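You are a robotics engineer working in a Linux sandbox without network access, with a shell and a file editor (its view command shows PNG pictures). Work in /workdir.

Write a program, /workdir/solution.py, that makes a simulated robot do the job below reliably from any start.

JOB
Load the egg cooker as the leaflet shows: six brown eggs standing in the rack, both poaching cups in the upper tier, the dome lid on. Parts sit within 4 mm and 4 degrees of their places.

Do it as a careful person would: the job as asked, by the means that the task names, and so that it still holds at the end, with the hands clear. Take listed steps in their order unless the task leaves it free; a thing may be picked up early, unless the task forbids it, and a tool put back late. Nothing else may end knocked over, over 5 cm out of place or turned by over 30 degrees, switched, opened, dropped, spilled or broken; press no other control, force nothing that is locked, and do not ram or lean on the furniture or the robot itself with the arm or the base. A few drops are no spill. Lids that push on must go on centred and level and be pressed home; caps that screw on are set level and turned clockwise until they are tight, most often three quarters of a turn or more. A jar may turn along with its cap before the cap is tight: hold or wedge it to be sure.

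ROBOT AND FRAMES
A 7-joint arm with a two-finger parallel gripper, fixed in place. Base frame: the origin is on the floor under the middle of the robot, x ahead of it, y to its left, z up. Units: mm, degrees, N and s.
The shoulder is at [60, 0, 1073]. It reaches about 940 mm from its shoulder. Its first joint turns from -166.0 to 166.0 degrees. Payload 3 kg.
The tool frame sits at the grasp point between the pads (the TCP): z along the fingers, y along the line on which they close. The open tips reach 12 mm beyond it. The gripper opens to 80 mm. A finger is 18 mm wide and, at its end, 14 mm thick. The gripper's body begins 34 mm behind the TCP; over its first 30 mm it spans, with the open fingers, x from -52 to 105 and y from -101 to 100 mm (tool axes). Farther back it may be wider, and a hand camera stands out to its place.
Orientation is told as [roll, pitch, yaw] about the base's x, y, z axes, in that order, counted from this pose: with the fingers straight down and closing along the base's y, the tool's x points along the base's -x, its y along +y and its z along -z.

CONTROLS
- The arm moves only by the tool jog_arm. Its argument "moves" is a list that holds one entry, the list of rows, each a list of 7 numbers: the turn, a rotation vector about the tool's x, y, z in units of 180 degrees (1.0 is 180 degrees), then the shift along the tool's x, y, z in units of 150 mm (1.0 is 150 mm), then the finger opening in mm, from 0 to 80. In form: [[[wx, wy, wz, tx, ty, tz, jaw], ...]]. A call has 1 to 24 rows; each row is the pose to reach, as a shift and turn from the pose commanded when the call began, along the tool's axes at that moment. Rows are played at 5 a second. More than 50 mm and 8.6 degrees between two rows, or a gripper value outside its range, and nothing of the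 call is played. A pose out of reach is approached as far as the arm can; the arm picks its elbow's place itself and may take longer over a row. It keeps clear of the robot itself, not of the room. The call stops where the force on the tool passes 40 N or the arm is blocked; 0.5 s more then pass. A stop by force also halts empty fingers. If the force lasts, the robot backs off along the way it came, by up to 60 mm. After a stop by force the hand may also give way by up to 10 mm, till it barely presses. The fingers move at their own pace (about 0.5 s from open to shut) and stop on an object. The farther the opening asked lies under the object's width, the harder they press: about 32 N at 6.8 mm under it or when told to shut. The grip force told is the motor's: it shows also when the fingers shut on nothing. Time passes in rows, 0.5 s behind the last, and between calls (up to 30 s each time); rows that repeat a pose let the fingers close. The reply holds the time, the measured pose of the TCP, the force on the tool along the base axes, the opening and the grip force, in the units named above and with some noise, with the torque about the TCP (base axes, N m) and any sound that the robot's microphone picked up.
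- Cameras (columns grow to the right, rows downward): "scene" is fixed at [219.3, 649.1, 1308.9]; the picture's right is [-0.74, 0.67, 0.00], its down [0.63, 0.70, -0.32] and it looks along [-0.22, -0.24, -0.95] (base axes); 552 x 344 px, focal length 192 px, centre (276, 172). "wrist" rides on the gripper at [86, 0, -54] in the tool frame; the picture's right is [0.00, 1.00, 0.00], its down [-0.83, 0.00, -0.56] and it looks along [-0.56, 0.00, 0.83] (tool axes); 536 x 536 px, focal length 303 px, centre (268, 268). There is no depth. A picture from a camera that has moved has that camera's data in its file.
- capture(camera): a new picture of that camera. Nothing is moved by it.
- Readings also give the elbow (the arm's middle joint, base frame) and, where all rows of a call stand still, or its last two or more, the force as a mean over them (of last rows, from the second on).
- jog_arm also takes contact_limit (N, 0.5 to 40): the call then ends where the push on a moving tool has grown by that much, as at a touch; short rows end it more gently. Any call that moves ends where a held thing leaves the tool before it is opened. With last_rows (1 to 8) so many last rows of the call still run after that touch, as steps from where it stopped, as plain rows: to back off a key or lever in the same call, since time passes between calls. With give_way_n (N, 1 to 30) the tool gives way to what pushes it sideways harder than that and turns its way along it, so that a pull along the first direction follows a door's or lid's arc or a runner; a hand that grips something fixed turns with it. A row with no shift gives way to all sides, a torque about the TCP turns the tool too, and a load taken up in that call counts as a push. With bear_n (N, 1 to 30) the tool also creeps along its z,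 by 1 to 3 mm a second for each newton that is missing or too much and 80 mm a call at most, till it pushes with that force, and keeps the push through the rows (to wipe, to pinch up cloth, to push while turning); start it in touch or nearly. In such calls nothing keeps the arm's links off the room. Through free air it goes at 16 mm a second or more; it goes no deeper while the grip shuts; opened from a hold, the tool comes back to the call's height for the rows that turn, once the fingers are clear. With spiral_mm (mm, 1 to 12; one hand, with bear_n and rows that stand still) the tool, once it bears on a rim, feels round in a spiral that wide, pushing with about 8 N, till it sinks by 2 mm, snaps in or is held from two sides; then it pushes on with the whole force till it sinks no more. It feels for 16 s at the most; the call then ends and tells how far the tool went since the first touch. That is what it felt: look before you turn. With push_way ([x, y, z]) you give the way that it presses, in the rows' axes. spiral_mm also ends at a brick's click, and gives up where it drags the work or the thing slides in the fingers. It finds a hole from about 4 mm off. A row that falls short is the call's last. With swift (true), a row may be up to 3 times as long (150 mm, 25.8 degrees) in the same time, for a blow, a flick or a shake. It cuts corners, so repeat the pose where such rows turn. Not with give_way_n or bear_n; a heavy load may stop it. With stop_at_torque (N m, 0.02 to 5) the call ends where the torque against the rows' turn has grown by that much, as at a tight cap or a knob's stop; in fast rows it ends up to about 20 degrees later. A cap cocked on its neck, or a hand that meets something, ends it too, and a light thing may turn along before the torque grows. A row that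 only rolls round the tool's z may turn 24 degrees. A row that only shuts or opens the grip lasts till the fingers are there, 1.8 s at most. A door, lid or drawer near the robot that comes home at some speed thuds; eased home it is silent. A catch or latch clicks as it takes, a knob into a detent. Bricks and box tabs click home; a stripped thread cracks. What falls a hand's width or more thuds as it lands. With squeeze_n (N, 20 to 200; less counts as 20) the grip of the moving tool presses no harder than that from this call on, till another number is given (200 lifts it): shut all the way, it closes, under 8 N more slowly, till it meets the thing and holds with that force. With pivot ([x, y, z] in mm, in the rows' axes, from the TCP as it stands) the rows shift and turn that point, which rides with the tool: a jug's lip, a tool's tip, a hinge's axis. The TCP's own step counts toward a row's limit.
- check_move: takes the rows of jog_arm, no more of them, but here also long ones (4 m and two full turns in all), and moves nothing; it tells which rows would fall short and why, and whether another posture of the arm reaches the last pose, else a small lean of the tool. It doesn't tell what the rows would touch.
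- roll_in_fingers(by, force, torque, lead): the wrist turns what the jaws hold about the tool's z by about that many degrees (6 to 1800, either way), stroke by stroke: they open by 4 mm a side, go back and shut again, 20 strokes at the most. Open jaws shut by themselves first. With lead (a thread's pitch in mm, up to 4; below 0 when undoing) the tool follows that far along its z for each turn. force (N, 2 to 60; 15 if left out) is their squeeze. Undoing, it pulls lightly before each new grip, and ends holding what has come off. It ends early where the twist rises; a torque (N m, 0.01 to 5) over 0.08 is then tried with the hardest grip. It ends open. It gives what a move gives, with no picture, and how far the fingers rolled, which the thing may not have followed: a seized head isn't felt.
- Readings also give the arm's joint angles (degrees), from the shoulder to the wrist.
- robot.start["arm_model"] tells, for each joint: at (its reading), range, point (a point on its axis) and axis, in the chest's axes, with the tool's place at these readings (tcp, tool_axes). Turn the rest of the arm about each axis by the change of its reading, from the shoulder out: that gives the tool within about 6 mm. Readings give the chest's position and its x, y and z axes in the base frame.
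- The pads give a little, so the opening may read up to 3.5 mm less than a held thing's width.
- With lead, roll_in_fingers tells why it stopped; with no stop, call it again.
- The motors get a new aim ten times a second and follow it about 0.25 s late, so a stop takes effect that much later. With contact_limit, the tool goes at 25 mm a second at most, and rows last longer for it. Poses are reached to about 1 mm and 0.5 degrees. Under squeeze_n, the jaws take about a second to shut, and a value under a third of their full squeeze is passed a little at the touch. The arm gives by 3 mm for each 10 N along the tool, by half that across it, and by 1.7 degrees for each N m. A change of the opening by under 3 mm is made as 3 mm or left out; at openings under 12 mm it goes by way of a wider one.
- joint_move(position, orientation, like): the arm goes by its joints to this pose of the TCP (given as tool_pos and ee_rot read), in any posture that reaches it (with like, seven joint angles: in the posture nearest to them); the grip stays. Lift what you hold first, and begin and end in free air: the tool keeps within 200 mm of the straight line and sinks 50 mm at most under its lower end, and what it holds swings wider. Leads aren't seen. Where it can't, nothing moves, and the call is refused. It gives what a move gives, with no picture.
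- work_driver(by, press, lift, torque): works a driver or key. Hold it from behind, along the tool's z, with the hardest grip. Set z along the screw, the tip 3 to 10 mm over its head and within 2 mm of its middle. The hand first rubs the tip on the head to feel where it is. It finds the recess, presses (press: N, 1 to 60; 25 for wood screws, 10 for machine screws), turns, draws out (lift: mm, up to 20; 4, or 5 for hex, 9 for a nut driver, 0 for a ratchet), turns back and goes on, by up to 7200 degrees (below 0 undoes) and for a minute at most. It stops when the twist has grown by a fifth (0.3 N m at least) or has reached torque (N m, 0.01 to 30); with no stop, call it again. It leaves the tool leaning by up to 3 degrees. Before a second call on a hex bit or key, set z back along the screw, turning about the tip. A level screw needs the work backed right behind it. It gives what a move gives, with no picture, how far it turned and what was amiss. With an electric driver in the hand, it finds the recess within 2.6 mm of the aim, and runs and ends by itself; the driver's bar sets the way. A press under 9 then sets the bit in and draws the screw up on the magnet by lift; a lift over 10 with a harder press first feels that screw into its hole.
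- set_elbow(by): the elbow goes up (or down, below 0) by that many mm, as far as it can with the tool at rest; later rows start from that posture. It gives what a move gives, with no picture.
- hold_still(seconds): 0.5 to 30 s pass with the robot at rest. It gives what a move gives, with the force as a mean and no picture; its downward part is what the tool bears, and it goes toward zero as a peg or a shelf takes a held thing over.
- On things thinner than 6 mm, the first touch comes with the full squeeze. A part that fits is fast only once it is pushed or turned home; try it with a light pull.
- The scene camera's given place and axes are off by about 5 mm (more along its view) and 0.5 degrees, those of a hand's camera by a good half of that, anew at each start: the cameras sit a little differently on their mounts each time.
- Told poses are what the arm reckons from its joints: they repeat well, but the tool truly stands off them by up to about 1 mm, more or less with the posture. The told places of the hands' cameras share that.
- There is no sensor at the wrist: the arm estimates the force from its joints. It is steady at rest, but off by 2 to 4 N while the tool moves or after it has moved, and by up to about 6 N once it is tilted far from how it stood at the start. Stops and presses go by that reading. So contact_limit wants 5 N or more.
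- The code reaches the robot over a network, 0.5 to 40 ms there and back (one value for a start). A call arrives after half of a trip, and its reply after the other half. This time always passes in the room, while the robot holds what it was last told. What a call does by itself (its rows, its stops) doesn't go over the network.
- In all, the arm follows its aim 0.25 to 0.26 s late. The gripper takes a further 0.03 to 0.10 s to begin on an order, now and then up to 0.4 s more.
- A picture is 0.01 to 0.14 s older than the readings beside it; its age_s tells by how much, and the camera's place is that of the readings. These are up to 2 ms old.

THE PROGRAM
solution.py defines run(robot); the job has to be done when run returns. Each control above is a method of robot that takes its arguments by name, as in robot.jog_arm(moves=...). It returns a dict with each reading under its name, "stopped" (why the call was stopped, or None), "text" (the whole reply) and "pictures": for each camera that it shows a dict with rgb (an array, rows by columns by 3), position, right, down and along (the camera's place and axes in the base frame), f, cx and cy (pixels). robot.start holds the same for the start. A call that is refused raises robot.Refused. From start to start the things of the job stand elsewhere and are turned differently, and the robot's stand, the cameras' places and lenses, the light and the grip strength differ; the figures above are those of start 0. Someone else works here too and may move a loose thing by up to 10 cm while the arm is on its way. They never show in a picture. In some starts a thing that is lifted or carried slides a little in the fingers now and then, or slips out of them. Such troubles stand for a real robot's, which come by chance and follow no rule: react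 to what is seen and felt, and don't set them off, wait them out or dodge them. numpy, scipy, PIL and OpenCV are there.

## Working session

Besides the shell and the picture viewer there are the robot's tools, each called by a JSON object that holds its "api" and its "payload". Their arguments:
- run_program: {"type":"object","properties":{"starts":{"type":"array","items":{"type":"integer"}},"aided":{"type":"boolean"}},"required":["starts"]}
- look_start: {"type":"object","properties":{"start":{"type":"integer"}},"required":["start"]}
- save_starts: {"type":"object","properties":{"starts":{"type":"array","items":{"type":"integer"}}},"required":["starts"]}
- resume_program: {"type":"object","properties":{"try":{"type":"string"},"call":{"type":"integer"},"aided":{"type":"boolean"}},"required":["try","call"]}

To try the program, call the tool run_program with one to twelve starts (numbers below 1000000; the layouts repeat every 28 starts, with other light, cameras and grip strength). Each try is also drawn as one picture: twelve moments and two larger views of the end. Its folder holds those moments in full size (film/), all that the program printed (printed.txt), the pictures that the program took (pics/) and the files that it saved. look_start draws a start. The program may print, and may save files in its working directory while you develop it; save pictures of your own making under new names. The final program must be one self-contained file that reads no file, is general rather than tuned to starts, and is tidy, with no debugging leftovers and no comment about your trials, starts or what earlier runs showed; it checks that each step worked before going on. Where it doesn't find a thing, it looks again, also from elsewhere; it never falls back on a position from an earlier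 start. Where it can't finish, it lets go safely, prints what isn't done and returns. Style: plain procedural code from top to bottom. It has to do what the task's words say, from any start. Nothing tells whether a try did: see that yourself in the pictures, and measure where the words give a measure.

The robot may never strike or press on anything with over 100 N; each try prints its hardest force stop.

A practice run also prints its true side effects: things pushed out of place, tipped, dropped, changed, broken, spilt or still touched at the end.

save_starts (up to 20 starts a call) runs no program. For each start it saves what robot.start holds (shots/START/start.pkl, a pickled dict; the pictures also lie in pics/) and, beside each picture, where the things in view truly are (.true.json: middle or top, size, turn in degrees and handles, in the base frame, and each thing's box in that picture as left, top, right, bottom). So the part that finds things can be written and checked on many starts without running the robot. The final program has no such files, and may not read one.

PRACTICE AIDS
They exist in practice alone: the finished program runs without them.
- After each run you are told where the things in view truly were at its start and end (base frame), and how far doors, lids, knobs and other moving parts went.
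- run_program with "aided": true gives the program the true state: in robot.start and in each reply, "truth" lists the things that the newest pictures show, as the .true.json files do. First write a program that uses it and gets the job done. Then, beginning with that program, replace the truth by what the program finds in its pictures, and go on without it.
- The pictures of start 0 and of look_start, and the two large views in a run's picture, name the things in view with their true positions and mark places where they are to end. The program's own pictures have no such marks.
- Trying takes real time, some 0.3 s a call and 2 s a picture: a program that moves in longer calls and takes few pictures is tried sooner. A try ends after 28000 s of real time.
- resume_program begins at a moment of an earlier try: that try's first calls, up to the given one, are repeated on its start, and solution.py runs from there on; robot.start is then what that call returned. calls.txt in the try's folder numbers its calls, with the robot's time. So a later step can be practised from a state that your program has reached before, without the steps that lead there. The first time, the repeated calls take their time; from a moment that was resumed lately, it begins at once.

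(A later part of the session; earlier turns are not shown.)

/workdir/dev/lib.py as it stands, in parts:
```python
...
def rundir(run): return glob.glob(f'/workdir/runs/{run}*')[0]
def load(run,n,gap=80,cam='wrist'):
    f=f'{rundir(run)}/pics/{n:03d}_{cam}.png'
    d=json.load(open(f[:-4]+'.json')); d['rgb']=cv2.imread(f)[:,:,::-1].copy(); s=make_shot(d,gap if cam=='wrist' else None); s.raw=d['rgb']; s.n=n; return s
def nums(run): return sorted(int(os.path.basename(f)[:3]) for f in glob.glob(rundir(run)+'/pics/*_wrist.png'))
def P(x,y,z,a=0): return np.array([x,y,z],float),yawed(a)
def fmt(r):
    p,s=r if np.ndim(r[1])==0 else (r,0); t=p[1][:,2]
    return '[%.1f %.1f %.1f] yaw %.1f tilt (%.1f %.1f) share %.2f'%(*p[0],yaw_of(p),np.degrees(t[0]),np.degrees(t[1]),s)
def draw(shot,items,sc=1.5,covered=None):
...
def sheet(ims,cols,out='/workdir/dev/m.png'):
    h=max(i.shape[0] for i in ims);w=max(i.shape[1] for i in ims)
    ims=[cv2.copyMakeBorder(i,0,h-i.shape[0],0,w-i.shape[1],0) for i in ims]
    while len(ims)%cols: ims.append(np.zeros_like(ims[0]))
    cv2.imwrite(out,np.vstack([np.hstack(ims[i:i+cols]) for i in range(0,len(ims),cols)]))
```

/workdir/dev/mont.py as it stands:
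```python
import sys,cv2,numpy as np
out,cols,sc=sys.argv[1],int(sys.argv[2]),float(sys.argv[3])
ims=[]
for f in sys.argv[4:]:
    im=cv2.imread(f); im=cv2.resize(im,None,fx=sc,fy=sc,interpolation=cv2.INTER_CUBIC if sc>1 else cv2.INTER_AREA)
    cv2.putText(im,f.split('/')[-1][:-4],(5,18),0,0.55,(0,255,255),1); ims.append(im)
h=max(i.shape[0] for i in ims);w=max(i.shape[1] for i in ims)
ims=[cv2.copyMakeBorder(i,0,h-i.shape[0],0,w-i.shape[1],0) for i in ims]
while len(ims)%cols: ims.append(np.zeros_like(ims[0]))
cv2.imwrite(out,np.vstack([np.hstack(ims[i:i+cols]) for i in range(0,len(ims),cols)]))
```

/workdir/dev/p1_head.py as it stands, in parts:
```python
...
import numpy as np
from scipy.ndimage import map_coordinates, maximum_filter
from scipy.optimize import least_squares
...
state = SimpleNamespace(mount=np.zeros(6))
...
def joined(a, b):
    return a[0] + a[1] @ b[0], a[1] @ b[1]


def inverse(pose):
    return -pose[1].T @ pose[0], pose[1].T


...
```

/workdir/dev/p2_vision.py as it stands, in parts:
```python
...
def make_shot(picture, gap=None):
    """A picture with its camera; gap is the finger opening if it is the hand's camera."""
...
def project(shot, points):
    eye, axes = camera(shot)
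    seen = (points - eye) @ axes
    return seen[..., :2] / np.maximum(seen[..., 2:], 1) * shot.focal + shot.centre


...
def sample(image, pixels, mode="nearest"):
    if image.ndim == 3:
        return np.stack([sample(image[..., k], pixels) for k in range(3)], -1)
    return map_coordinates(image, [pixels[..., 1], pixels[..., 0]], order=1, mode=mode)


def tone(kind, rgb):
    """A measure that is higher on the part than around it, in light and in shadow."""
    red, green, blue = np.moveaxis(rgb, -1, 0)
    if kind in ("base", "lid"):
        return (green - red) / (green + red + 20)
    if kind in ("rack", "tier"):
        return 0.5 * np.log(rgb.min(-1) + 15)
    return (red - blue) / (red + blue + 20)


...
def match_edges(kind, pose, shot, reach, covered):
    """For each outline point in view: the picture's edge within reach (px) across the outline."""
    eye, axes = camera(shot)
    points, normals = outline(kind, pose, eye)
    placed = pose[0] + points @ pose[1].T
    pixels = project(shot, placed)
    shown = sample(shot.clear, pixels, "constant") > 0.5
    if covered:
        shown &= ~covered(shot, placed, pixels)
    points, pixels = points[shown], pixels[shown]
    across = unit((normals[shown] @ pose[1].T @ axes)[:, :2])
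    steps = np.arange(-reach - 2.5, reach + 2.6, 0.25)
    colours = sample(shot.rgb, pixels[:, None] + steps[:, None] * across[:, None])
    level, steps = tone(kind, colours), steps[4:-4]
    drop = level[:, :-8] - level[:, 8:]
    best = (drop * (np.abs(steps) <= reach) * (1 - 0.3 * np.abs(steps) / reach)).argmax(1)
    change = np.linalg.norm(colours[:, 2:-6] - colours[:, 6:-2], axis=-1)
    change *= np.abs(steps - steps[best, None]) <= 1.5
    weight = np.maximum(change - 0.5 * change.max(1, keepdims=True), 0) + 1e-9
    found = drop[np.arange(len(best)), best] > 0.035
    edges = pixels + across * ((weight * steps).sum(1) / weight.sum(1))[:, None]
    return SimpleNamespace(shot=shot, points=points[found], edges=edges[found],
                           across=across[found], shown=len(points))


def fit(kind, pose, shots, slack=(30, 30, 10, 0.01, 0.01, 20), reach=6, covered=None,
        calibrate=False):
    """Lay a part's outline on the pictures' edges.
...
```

View /workdir/dev/m.png

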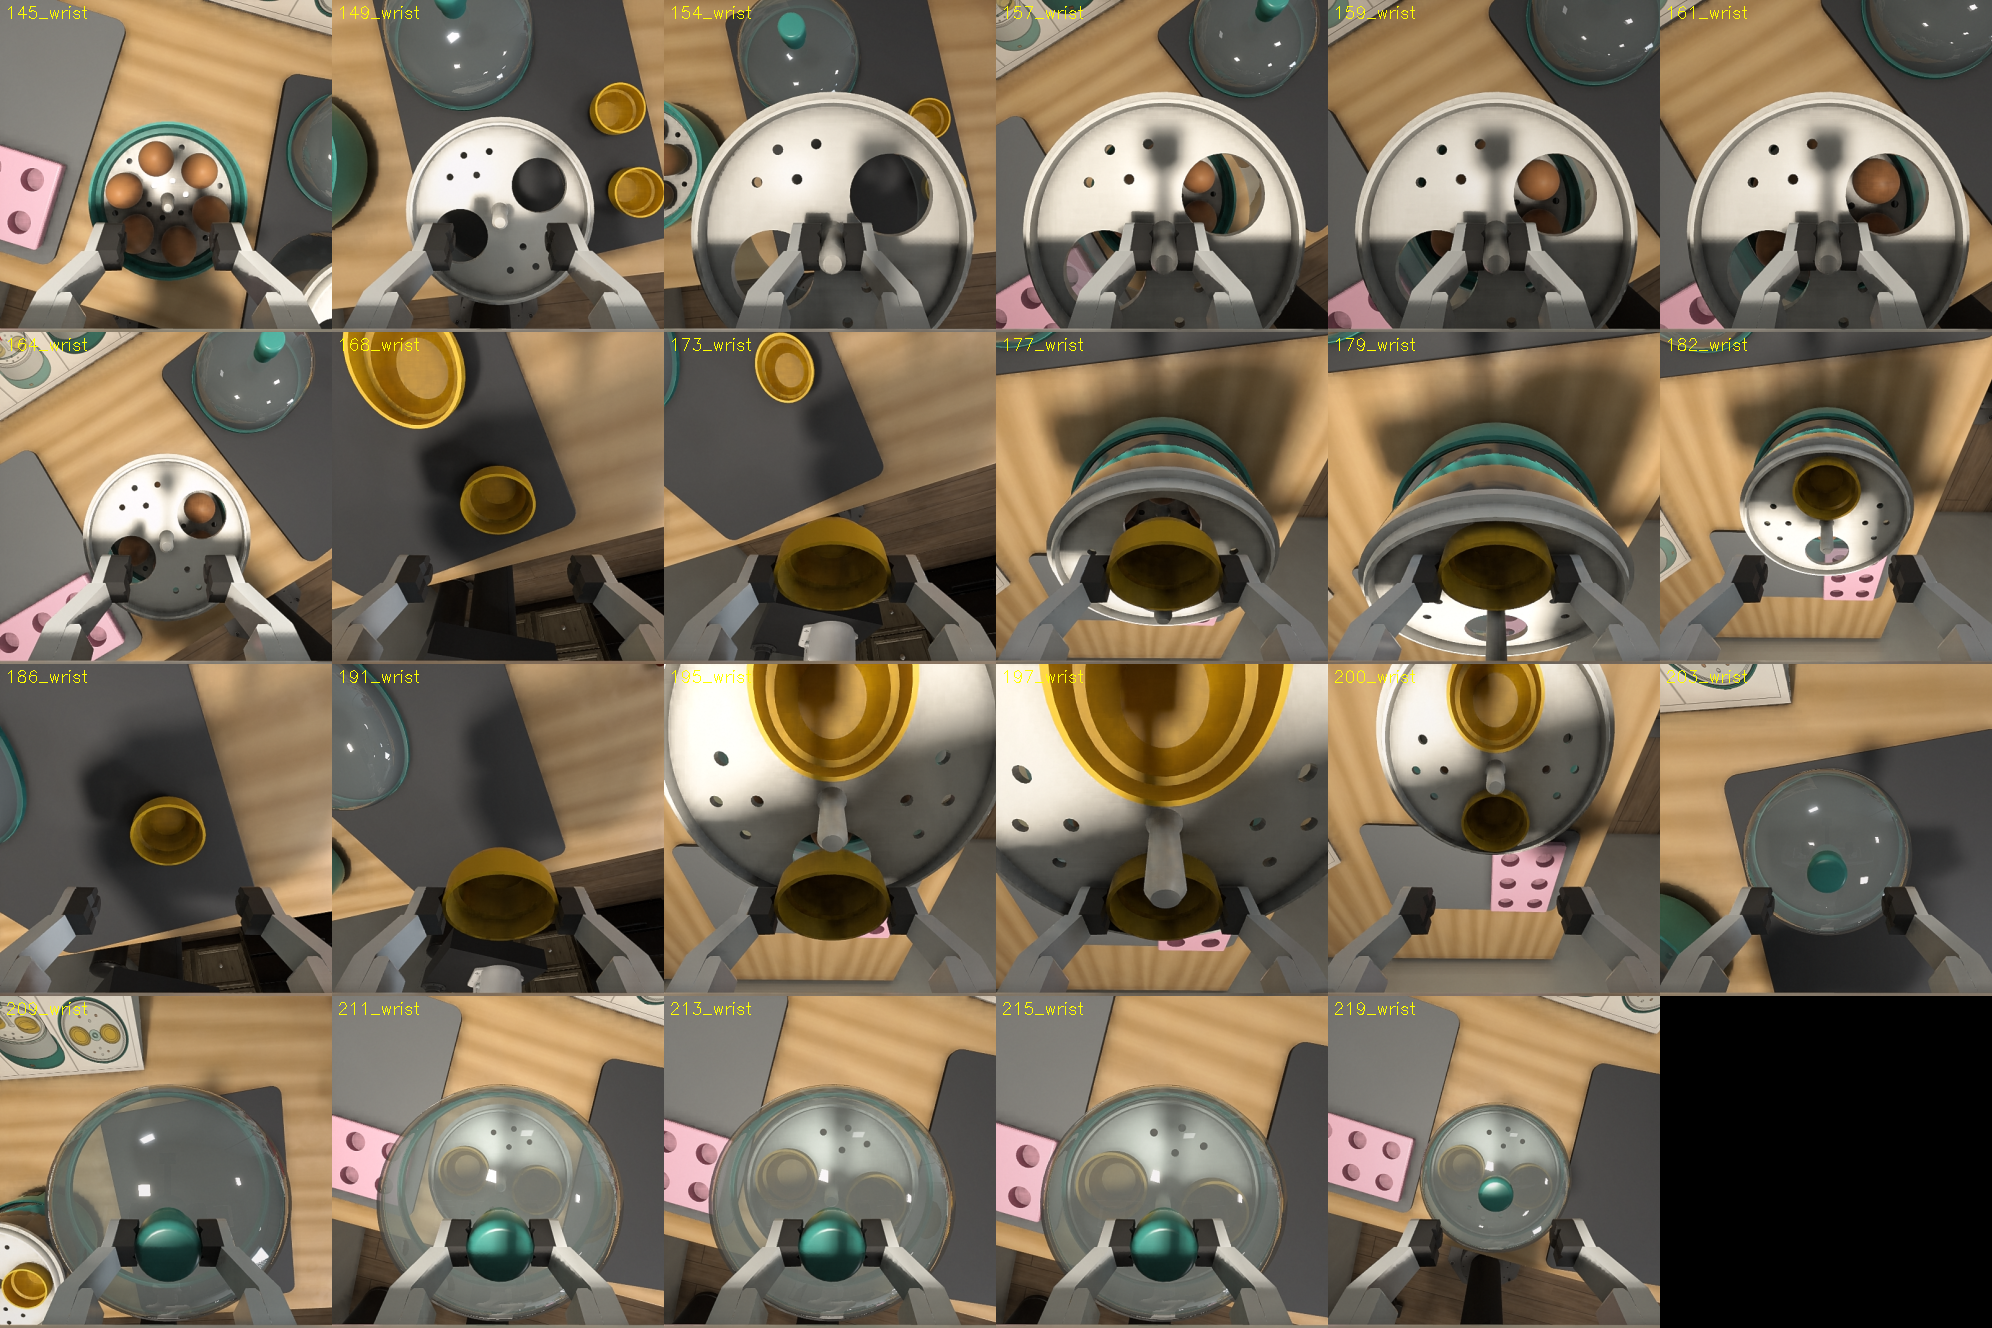

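```bash
cd /workdir && ls runs/005_start0/pics/*_wrist.png | xargs -n1 basename | tr '\n' ' '; F=$(ls runs/005_start0/pics/*_wrist.png); python dev/mont.py dev/m.png 7 0.5 $F;  python dev/mont.py dev/m2.png 2 1.6 runs/009_start3/pics/{203,209,211,219}_wrist.png
```

```text
000_wrist.png 003_wrist.png 006_wrist.png 008_wrist.png 012_wrist.png 015_wrist.png 017_wrist.png 019_wrist.png 021_wrist.png 024_wrist.png 026_wrist.png 028_wrist.png 031_wrist.png 033_wrist.png 036_wrist.png 038_wrist.png 040_wrist.png 043_wrist.png 045_wrist.png 049_wrist.png 052_wrist.png 054_wrist.png 056_wrist.png 059_wrist.png 061_wrist.png 064_wrist.png 066_wrist.png 068_wrist.png 071_wrist.png 073_wrist.png 077_wrist.png 079_wrist.png 081_wrist.png 083_wrist.png 
```

View /workdir/dev/m.png

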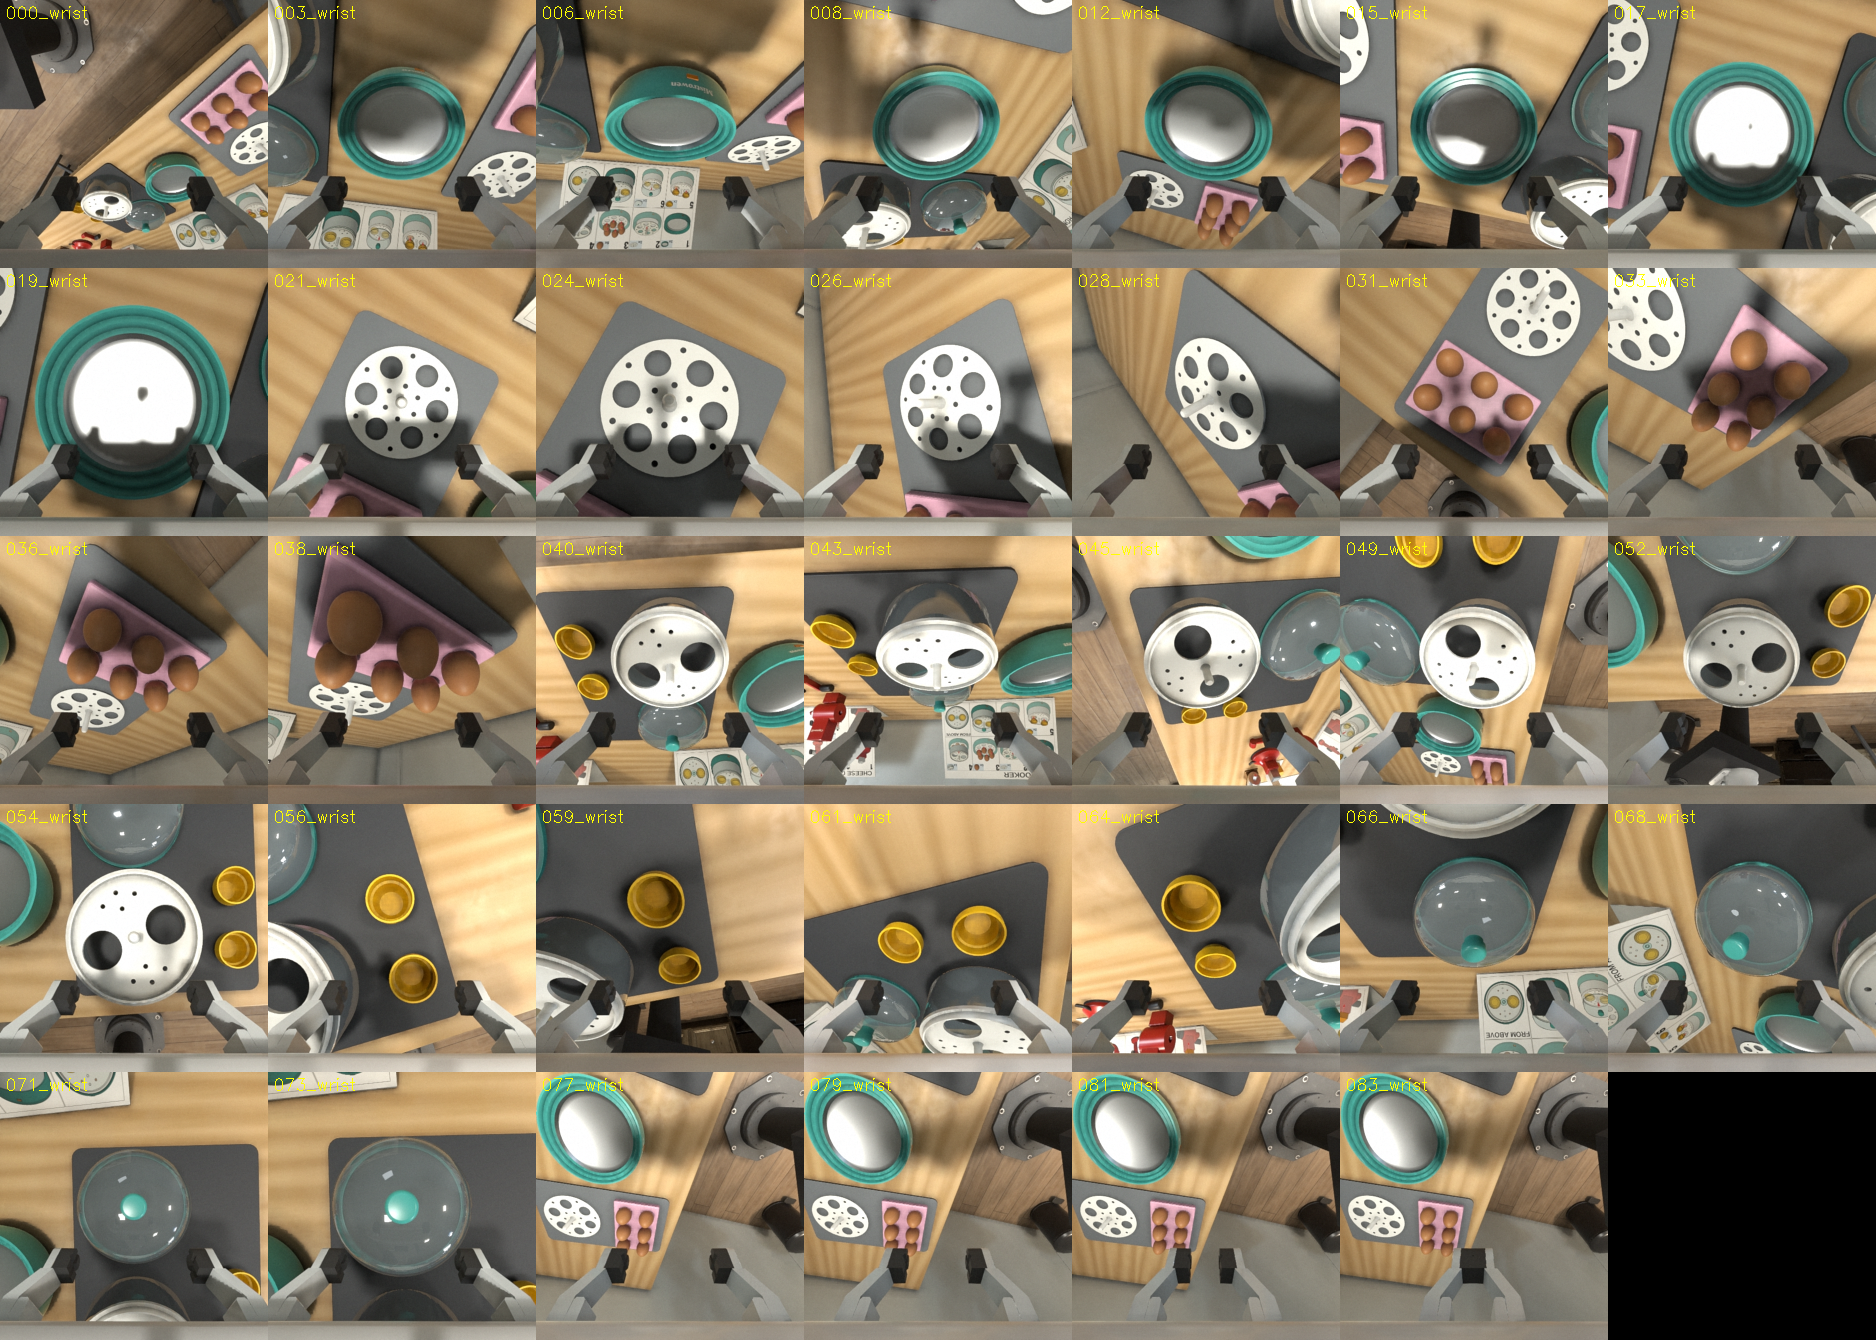

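View /workdir/dev/m2.png

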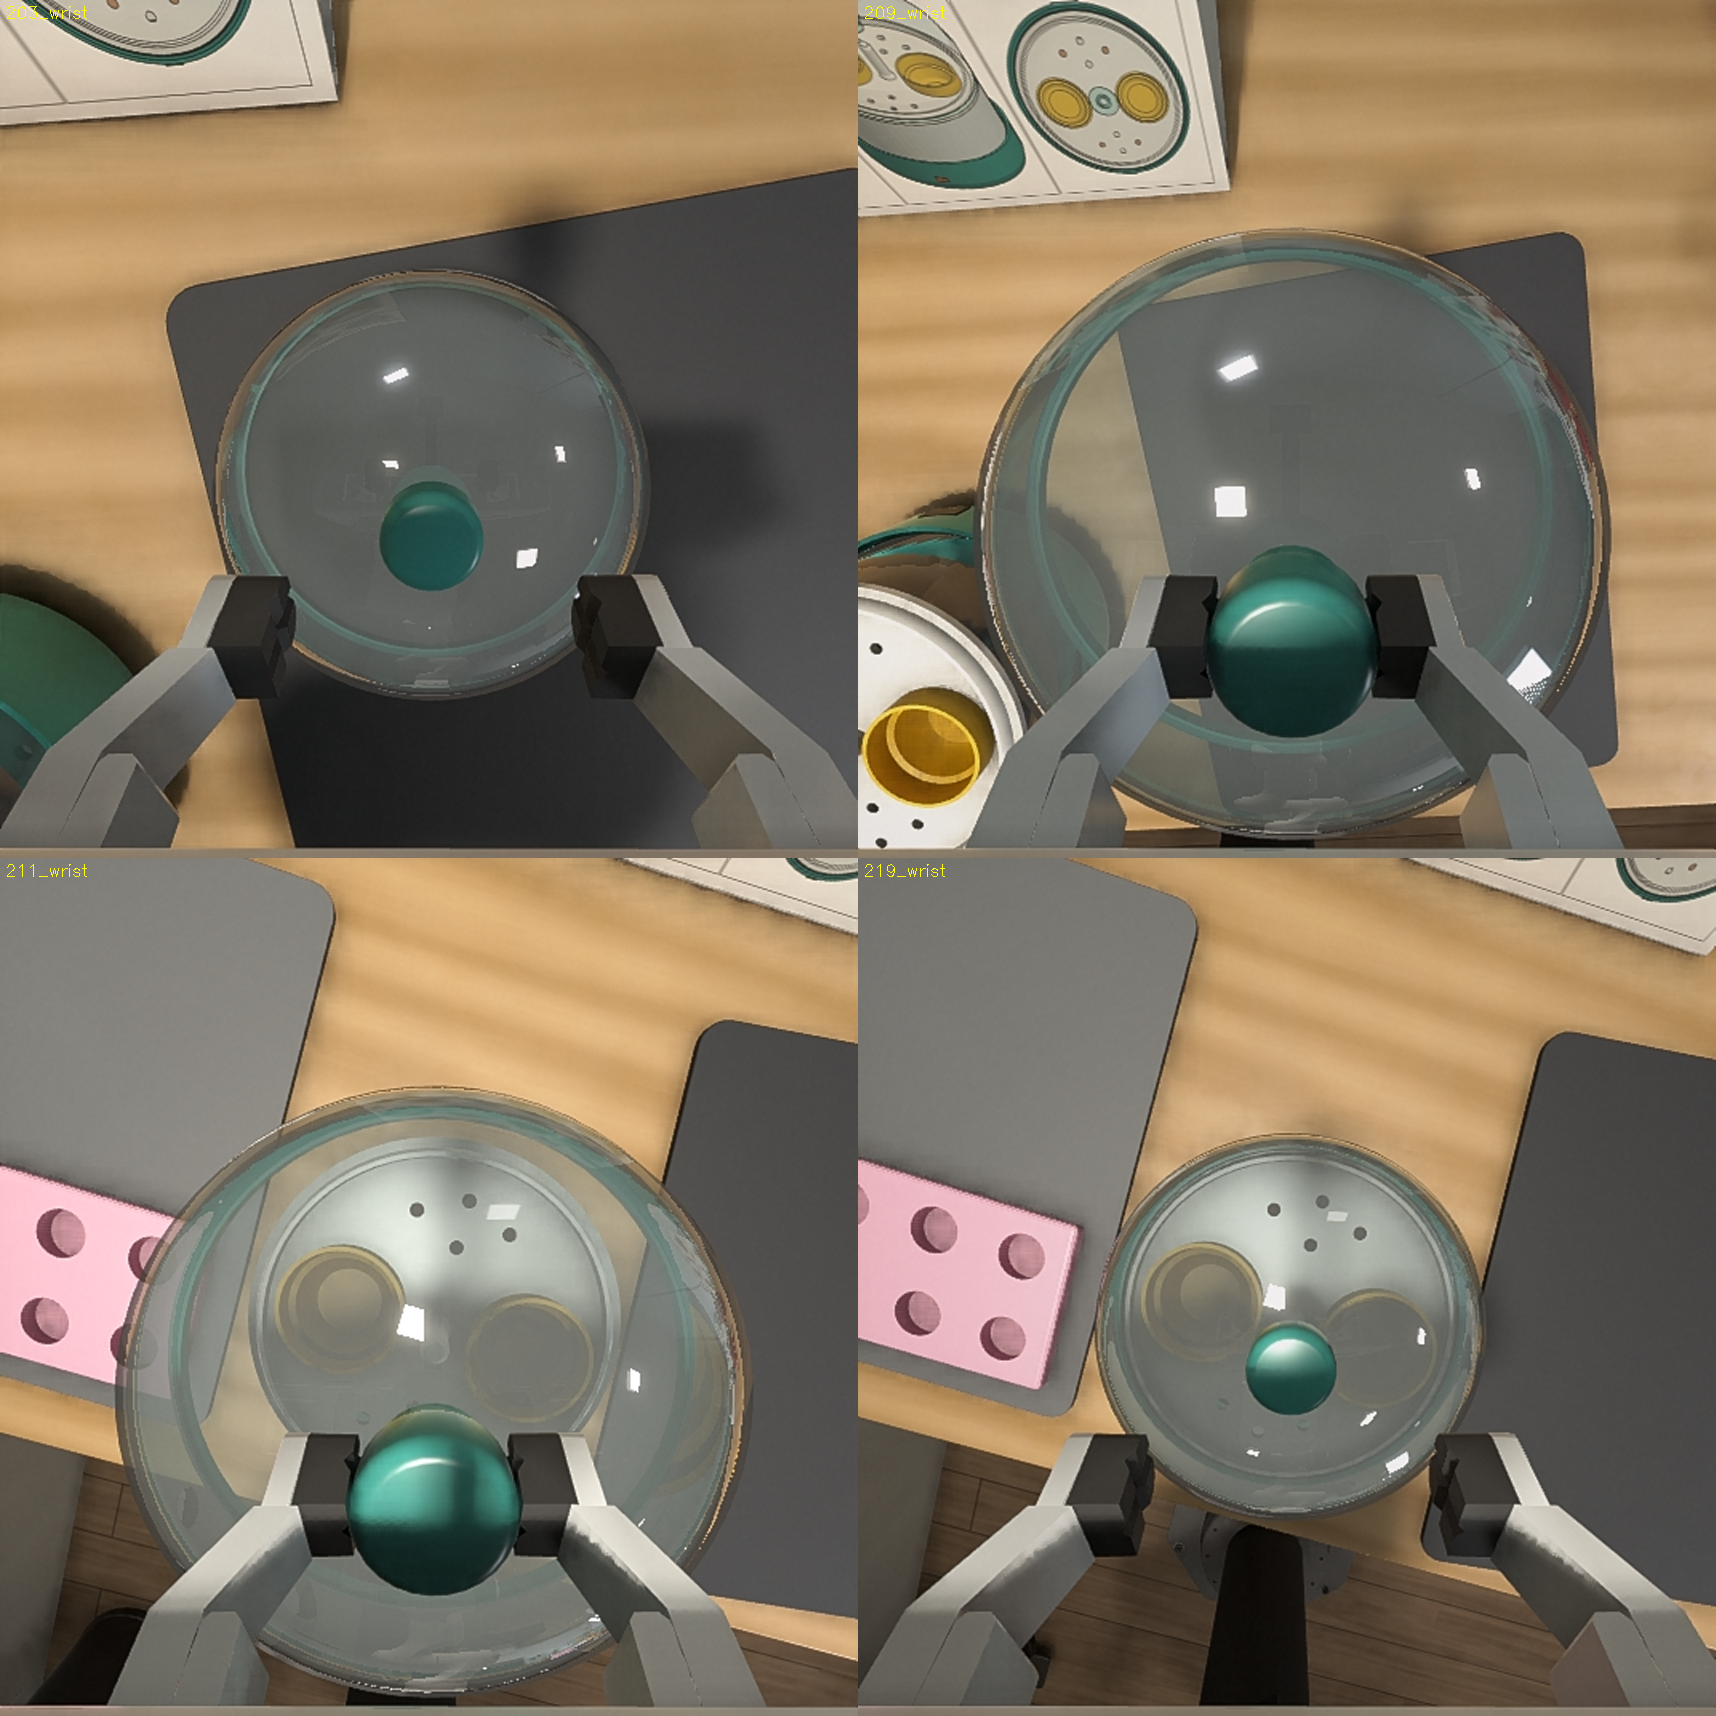

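```bash
cd /workdir && cat >> dev/lib.py <<'EOF'
TCPC=np.array([86,0,-54.]); AX=np.array([[0, 1, 0], [-0.8273, 0, -0.5617], [-0.5617, 0, 0.8273]]).T
def toolpose(s):
    R=s.told[1]@np.linalg.inv(AX); return s.told[0]-R@TCPC,R
EOF
cat > dev/t5.py <<'EOF'
exec(open('/workdir/dev/lib.py').read())
state.mount=np.zeros(6)
r=fit('tier',P(497,385,748,-27),[load('005',n) for n in (40,43,45,49,52,54)],(5,5,5,1,1,2),reach=10,calibrate=True); m0=state.mount.copy(); print(fmt(r),m0.round(2))
M={'009_start1':np.array([ 0.92,1.58,-5.63,0.02,-0.18,-0.15]),'009_start3':np.array([ 0.27,0.12,-0.58,0.28,-0.48,0.31])}
data=[[m0,P(648,528,749),[load('005',n) for n in (66,68,71,73)]]]
for run in M:
    N=nums(run); shots=[]
    for n in N[-5:-1]:
        s=load(run,n,31); tp=toolpose(s); 
        shots.append(s)
    # tool leans 25; lid foot 75 under the TCP
    tp0=toolpose(shots[0]); foot=(tp0[0]-75*UP,np.eye(3))
    for s in shots: s.told=joined(tp0,joined(inverse(toolpose(s)),s.told))
    data.append([M[run],foot,shots])
from scipy.optimize import minimize
def score(x,show=False):
    EDGES['lid']=[(0,0,x[3],x[4],None,1),(0,0,x[0],x[2],0,1),(0,0,x[1],x[2],0,-1)]; t=0
    for d in data:
        state.mount=d[0]; r=fit('lid',d[1],d[2],(3,3,1,2,2,.01),reach=4); t+=r[1]
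        if show: print(fmt(r),(r[0][0]-d[1][0]).round(1)); d.append(r[0])
    return t/3
best=(0,)
for ro in (87,88,89):
  for w in (1.5,2.5,3.5):
    for h in (2,4,6):
        s=score([ro,ro-w,h,15.6,79.3]); best=max(best,(s,ro,w,h)); print(ro,w,h,round(s,3),end=' | ')
print(best)
score([best[1],best[1]-best[2],best[3],15.6,79.3],True)
ims=[]
for d in data:
    state.mount=d[0]; ims+=[draw(s,[('lid',d[3])],1.2) for s in d[2][::2]]
sheet(ims,3)
EOF
time python dev/t5.py
```

```text
[495.7 385.0 748.5] yaw -27.0 tilt (-0.0 -0.1) share 0.92 [ 1.54 -0.26 -7.58  0.18 -0.27  0.08]
87 1.5 2 0.182 | 87 1.5 4 0.217 | 87 1.5 6 0.263 | 87 2.5 2 0.239 | 87 2.5 4 0.247 | 87 2.5 6 0.273 | 87 3.5 2 0.217 | 87 3.5 4 0.234 | 87 3.5 6 0.246 | 88 1.5 2 0.21 | 88 1.5 4 0.232 | 88 1.5 6 0.258 | 88 2.5 2 0.24 | 88 2.5 4 0.264 | 88 2.5 6 0.282 | 88 3.5 2 0.245 | 88 3.5 4 0.267 | 88 3.5 6 0.276 | 89 1.5 2 0.18 | 89 1.5 4 0.194 | 89 1.5 6 0.175 | 89 2.5 2 0.244 | 89 2.5 4 0.26 | 89 2.5 6 0.267 | 89 3.5 2 0.26 | 89 3.5 4 0.278 | 89 3.5 6 0.293 | (np.float64(0.2929945219203711), 89, 3.5, 6)
[647.6 527.8 749.1] yaw 0.0 tilt (-0.2 -0.7) share 0.33 [-0.4 -0.2  0.1]
[639.7 521.6 922.8] yaw 0.0 tilt (-0.3 -0.2) share 0.25 [-1.6 -1.4 -1.5]
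[636.0 518.4 923.6] yaw -0.0 tilt (-0.5 -0.6) share 0.31 [-1.3 -1.3 -1.6]
real	0m31.110s
user	0m31.361s
sys	0m0.262s
```

View /workdir/dev/m.png

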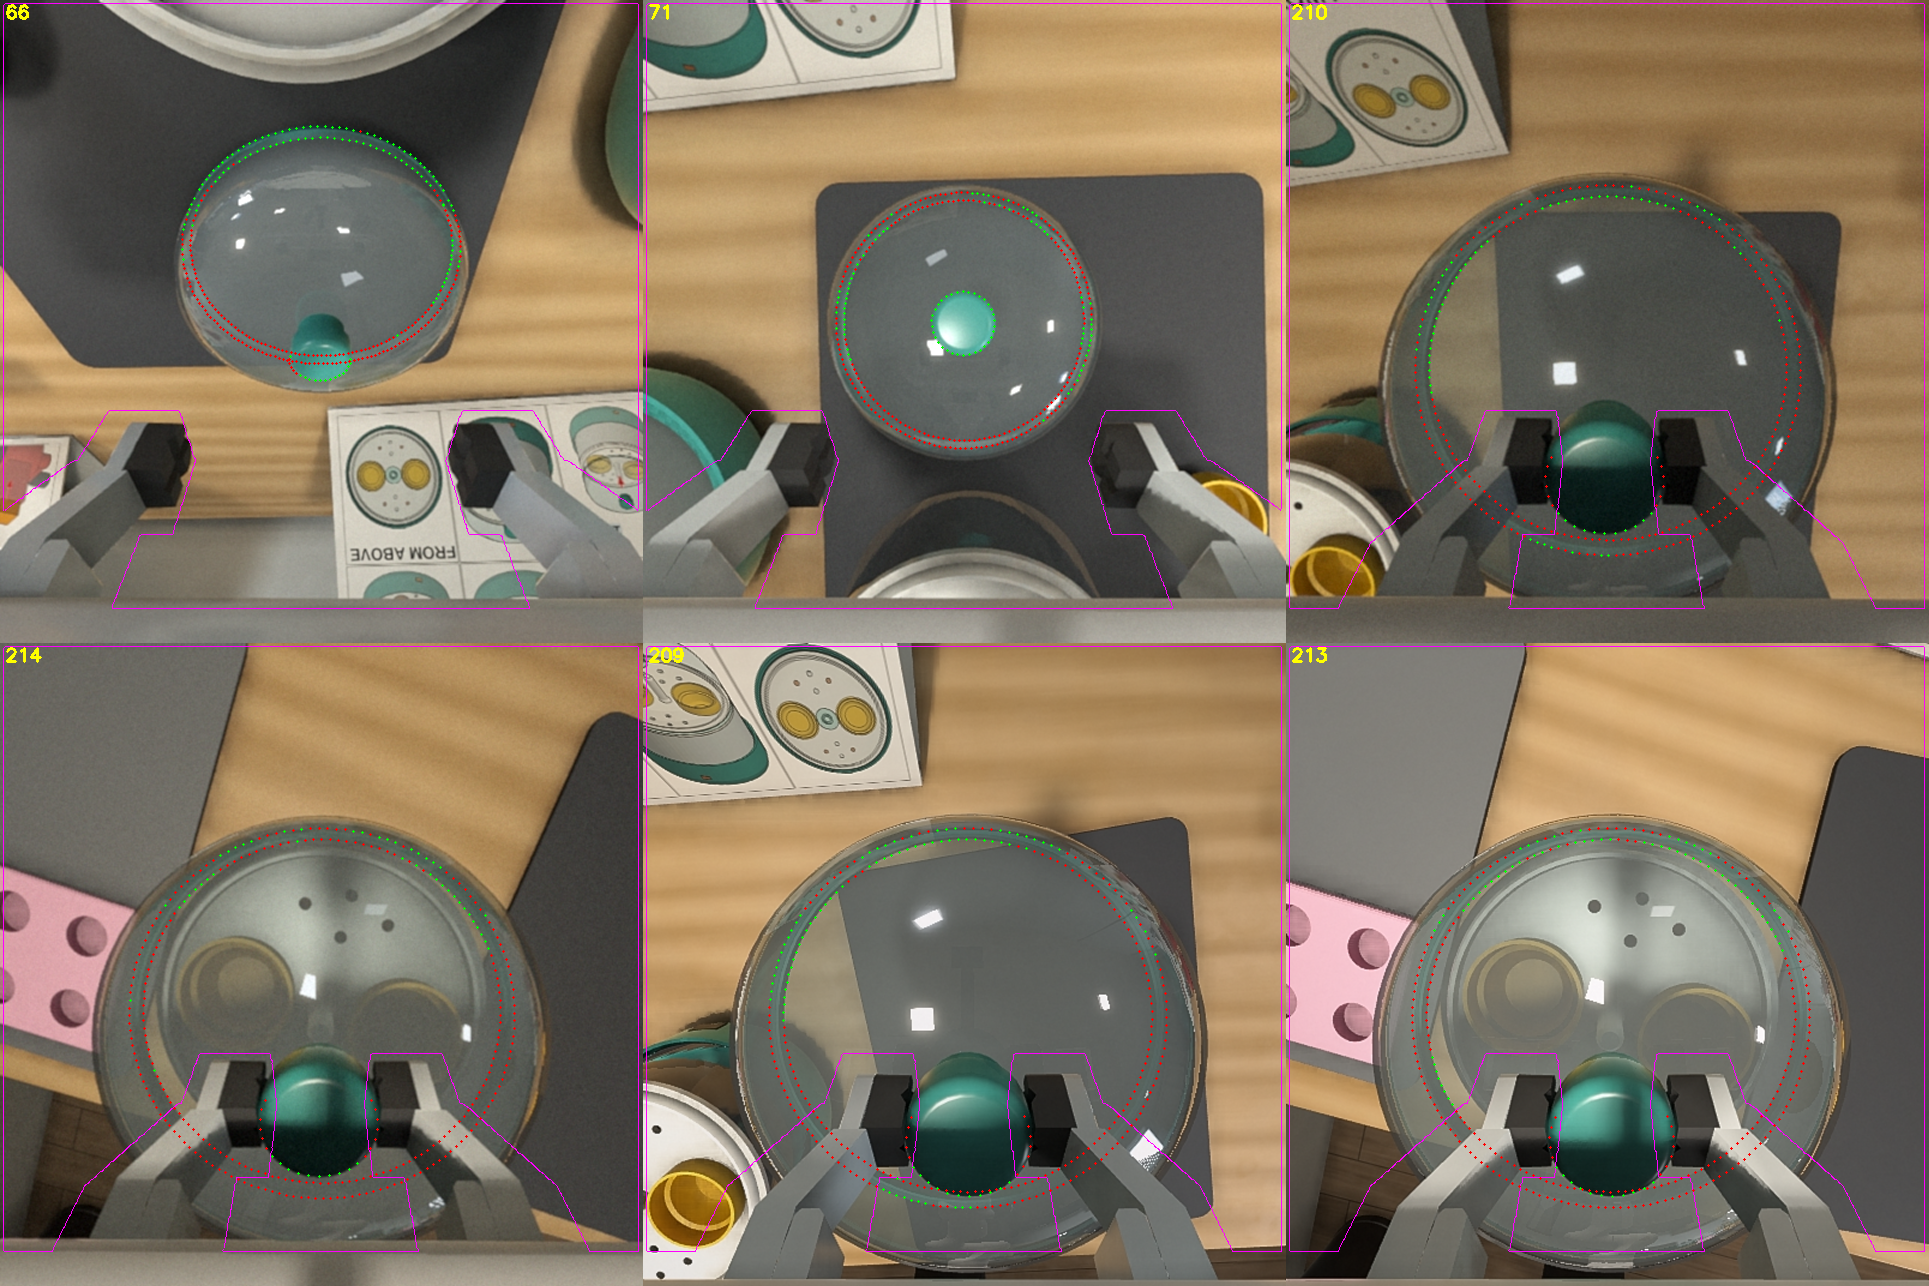

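```bash
cd /workdir && python - <<'EOF'
import re
p='dev/p2_vision.py'; s=open(p).read()
s=s.replace('''    if kind in ("base", "lid"):
        return (green - red) / (green + red + 20)
''','''    if kind in ("base", "knob", "lid"):
        return (green - red) / (green + red + 20) * (3 if kind == "lid" else 1)
''')
s=s.replace('''    level, steps = tone(kind, colours), steps[4:-4]
''','''    if kind == "lid":  # its foot ring is faint behind the glass
        colours = uniform_filter1d(colours, 5, axis=0)
    level, steps = tone(kind, colours), steps[4:-4]
''')
open(p,'w').write(s)
p='dev/p1_head.py'; s=open(p).read()
s=s.replace("map_coordinates, maximum_filter","map_coordinates, maximum_filter, uniform_filter1d")
open(p,'w').write(s)
s=open('dev/t5.py').read()
s=s.replace("(87,88,89)","(87,88,89)").replace("(1.5,2.5,3.5)","(2.5,3.5)").replace("(2,4,6)","(5,6.5,8)")
open('dev/t5.py','w').write(s)
EOF
python dev/t5.py
cat > dev/t6.py <<'EOF'
exec(open('/workdir/dev/lib.py').read())
state.mount=np.array([ 1.54,-0.26,-7.58,0.18,-0.27,0.08])
b=fit('base',P(404,612,740),[load('005',n) for n in (3,6,8,12,15,17,19)],(5,5,5,.01,.01,.01)); print(fmt(b))
s=load('005',6); a=np.arange(-134-40,-134+40,.1); z=np.arange(62,-2,-.15)
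pts=b[0][0]+np.stack([95*np.cos(np.radians(a))[None]+0*z[:,None],95*np.sin(np.radians(a))[None]+0*z[:,None],z[:,None]+0*a[None]],-1)
im=sample(s.raw.astype(float),project(s,pts))[:,:,::-1].astype(np.uint8).copy()
for zz in range(0,61,10): cv2.putText(im,str(zz),(0,int((62-zz)/.15)),0,.5,(255,255,255))
cv2.line(im,(400,0),(400,20),(0,0,255)); cv2.imwrite('dev/m2.png',im)
t=tone('base',im[:,:,::-1].astype(float)); w=np.clip(-t,0,1)*((z>8)&(z<30))[:,None]*(abs(a+134)<10); print((w.sum(0)*a).sum()/w.sum(),(w.sum(1)*z).sum()/w.sum(), im[int((62-17)/.15),400],im[int((62-17)/.15),300])
EOF
python dev/t6.py
```

```text
[495.7 385.0 748.5] yaw -27.0 tilt (-0.0 -0.1) share 0.92 [ 1.54 -0.26 -7.58  0.18 -0.27  0.08]
87 2.5 5 0.584 | 87 2.5 6.5 0.608 | 87 2.5 8 0.593 | 87 3.5 5 0.588 | 87 3.5 6.5 0.583 | 87 3.5 8 0.586 | 88 2.5 5 0.58 | 88 2.5 6.5 0.604 | 88 2.5 8 0.556 | 88 3.5 5 0.618 | 88 3.5 6.5 0.61 | 88 3.5 8 0.573 | 89 2.5 5 0.565 | 89 2.5 6.5 0.562 | 89 2.5 8 0.476 | 89 3.5 5 0.621 | 89 3.5 6.5 0.567 | 89 3.5 8 0.499 | (np.float64(0.6211839603827682), 89, 3.5, 5)
[647.2 527.4 749.0] yaw 0.0 tilt (0.1 -0.1) share 0.68 [-0.8 -0.6 -0. ]
[639.7 521.8 923.1] yaw 0.0 tilt (-0.1 -0.3) share 0.61 [-1.6 -1.2 -1.2]
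[636.0 518.6 923.6] yaw -0.0 tilt (-0.4 -0.8) share 0.57 [-1.4 -1.1 -1.5]
[402.9 611.7 740.9] yaw -0.0 tilt (0.0 0.0) share 0.93
-134.52463197714437 19.591665752815135 [63 77 62] [61 79 75]
```

View /workdir/dev/m2.png

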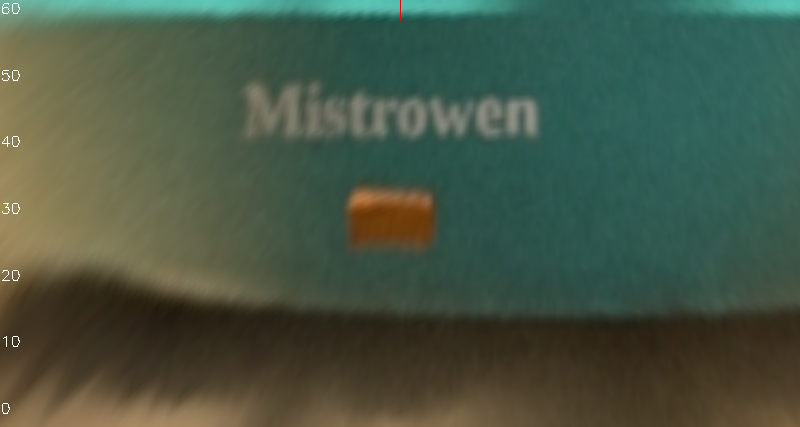

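```bash
cd /workdir && cat > dev/t7.py <<'EOF'
exec(open('/workdir/dev/lib.py').read())
import pickle
for i in range(0,28,2):
    s=pickle.load(open(f'shots/{i}/start.pkl','rb')); w=s['pictures']['wrist']
    T=(np.array(s['tool_pos']),Rotation.from_euler('xyz',s['ee_rot'],degrees=True).as_matrix()@HAND_DOWN)
    c=joined(inverse(T),make_shot(w).told)
    print(i,s['tool_pos'],s['ee_rot'],c[0].round(2),c[1][:,2].round(4),c[1][:,0].round(3),round(w['f'],1),w['cx'],w['cy'],s['chest position'],s['joint angles'][0])
print(s.keys(), w.keys()); print(s['arm_model'])
EOF
python dev/t7.py
```

```text
0 [82.6, 479.4, 1050.9] [0.0, 0.0, 0.0] [ 87.2  -0.4 -54.5] [-5.617e-01  5.000e-04  8.273e-01] [-0.     1.    -0.001] 302.7 268.0 268.0 [0.0, 0.2, 1073.0] 64.9
2 [411.1, 380.3, 1022.8] [0.0, 0.0, -0.1] [ 85.8    0.65 -54.6 ] [-0.5622  0.0009  0.8269] [ 0.001  1.    -0.001] 302.7 268.0 268.0 [-0.0, 0.1, 1073.1] 46.6
4 [396.4, 328.5, 1070.7] [0.0, 0.0, 0.0] [ 87.8  -0.2 -54.5] [-5.622e-01 -6.000e-04  8.270e-01] [-0.  1.  0.] 302.7 268.0 268.0 [-0.1, 0.0, 1072.9] 44.1
6 [-18.6, 478.9, 1053.6] [0.0, 0.0, 0.0] [ 87.1  -0.6 -54.4] [-5.633e-01  6.000e-04  8.262e-01] [-0.001  1.    -0.001] 302.7 268.0 268.0 [0.2, 0.1, 1072.8] 55.7
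8 [72.2, 410.2, 1088.7] [0.1, 0.1, -0.3] [ 85.5    1.35 -54.85] [-5.618e-01  2.000e-04  8.273e-01] [0.003 1.    0.001] 302.7 268.0 268.0 [0.1, 0.0, 1072.9] 68.7
10 [198.3, 406.6, 1068.2] [-0.1, 0.0, 0.0] [ 85.8   1.2 -54.5] [-0.5628  0.      0.8266] [ 0.  1. -0.] 302.7 268.0 268.0 [-0.0, 0.1, 1073.1] 70.0
12 [-19.6, 408.4, 1029.4] [0.0, 0.0, 0.0] [ 85.5   0.9 -54.3] [-5.607e-01 -5.000e-04  8.280e-01] [0.    1.    0.001] 302.7 268.0 268.0 [0.1, -0.0, 1073.0] 62.8
14 [57.9, 390.2, 999.2] [0.0, 0.0, 0.0] [ 85.3   0.8 -54.5] [-0.5621 -0.0013  0.827 ] [-0.002  1.     0.   ] 302.7 268.0 268.0 [0.1, -0.1, 1072.8] 67.8
16 [136.1, 454.1, 1074.3] [0.0, 0.0, 0.0] [ 86.9  -0.2 -54.7] [-5.633e-01  7.000e-04  8.263e-01] [ 0.001  1.    -0.   ] 302.7 268.0 268.0 [-0.1, -0.1, 1073.1] 77.7
18 [-38.2, 399.6, 995.7] [0.1, 0.0, 0.1] [ 85.2    0.44 -54.5 ] [-5.623e-01  7.000e-04  8.269e-01] [-0.001  1.    -0.002] 302.7 268.0 268.0 [-0.1, -0.0, 1073.0] 64.6
20 [397.0, 286.2, 1014.7] [-0.1, 0.0, 0.0] [ 86.8   1.  -54.7] [-0.5624  0.0012  0.8269] [ 0.002  1.    -0.   ] 302.7 268.0 268.0 [0.1, -0.2, 1073.0] 40.1
22 [498.6, 232.6, 1092.9] [0.0, 0.1, -0.1] [ 86.7    0.85 -54.35] [-0.5612 -0.      0.8276] [0.001 1.    0.   ] 302.7 268.0 268.0 [-0.1, -0.0, 1072.9] 27.0
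24 [-52.4, 409.6, 1073.4] [0.0, 0.0, 0.0] [ 86.9   1.1 -54.8] [-0.562  -0.001   0.8271] [-0.001  1.     0.001] 302.7 268.0 268.0 [-0.1, 0.2, 1073.1] 73.3
26 [244.5, 380.5, 1030.7] [0.0, 0.0, 0.0] [ 85.8  -1.3 -54.6] [-5.614e-01  6.000e-04  8.276e-01] [0.001 1.    0.   ] 302.7 268.0 268.0 [0.0, 0.1, 1073.0] 63.0
dict_keys(['stopped', 'text', 'time_s', 'tool_pos', 'ee_rot', 'wrist_force', 'torque', 'finger_gap', 'grip_force', 'joint angles', 'elbow', 'chest position', 'chest axes', 'pictures', 'arm_model']) dict_keys(['position', 'right', 'down', 'along', 'f', 'cx', 'cy', 'age_s', 'rgb'])
{'at': [62.98, -18.71, 1.12, 145.04, 0.46, 53.73, 63.78], 'range': [[-164.0, 164.0], [-99.0, 99.0], [-164.0, 164.0], [6.0, 174.0], [-164.0, 164.0], [-33.0, 179.0], [-209.0, 119.0]], 'point': [[60.0, 0.0, 0.0], [60.0, 0.0, 0.0], [13.9, -90.3, 299.3], [48.0, -20.0, 325.8], [205.7, 301.7, 164.7], [205.7, 301.7, 164.7], [244.5, 380.5, 57.7]], 'axis': [[0.0, 0.0, 1.0], [-0.8908, 0.4543, 0.0], [-0.1458, -0.2858, 0.9471], [-0.8991, 0.4377, -0.0063], [0.356, 0.7227, -0.5924], [-0.897, 0.442, 0.0001], [-0.0005, -0.0008, -1.0]], 'slides': [False, False, False, False, False, False, False], 'tcp': [244.5, 380.5, -42.3], 'tool_axes': [[-1.0, 0.0002, 0.0005], [0.0002, 1.0, -0.0008], [-0.0005, -0.0008, -1.0]]}
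```

```bash
cd /workdir && head -20 runs/009_start1/calls.txt | cut -c1-200; cat > dev/t8.py <<'EOF'
exec(open('/workdir/dev/lib.py').read())
for run in ('009_start1','009_start3'):
    calls=[l for l in open(rundir(run)+'/calls.txt')]
    gos=[l for l in open(rundir(run)+'/printed.txt') if l.startswith('go')]
    k=-1; out=[]
    G={float(l.split()[1]):l for l in gos}
    ts=np.array(sorted(G))
    for n in nums(run)[1:]:
        l=[c for c in calls if re.match(r'\s*%d\b'%(n-1),c)][0]
        t=float(re.search(r'(\d+\.\d+) ?s',l).group(1)) if re.search(r'(\d+\.\d+) ?s',l) else float(re.search(r'(\d+\.\d+)',l).group(1))
        g=G[ts[np.abs(ts-t).argmin()]]; a,b=re.findall(r'\[[^\]]*\]',g.split('->')[1])[:2]
        T=(np.array(eval(a)),Rotation.from_euler('xyz',eval(b),degrees=True).as_matrix()@HAND_DOWN)
        c=joined(inverse(T),load(run,n).told); out.append([n,*c[0]])
    out=np.array(out); print(out[::4].round(1)); print(np.median(out,0))
EOF
python dev/t8.py
```

```text
1 4.4 s jog_arm
2 7.3 s jog_arm
3 7.4 s capture
4 9.9 s jog_arm
5 9.9 s capture
6 11.1 s jog_arm
7 12.2 s jog_arm
8 14.1 s jog_arm
9 15.3 s jog_arm
10 15.3 s capture
11 17.2 s jog_arm
12 18.4 s jog_arm
13 18.4 s capture
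14 20.6 s jog_arm
15 20.7 s capture
16 22.2 s jog_arm
17 23.3 s jog_arm
18 23.3 s capture
19 26.1 s jog_arm
20 28.8 s jog_armTraceback (most recent call last):
  File "/workdir/dev/t8.py", line 9, in <module>
    l=[c for c in calls if re.match(r'\s*%d\b'%(n-1),c)][0]
      ~~~~~~~~~~~~~~~~~~~~~~~~~~~~~~~~~~~~~~~~~~~~~~~~~~^^^
IndexError: list index out of range
```

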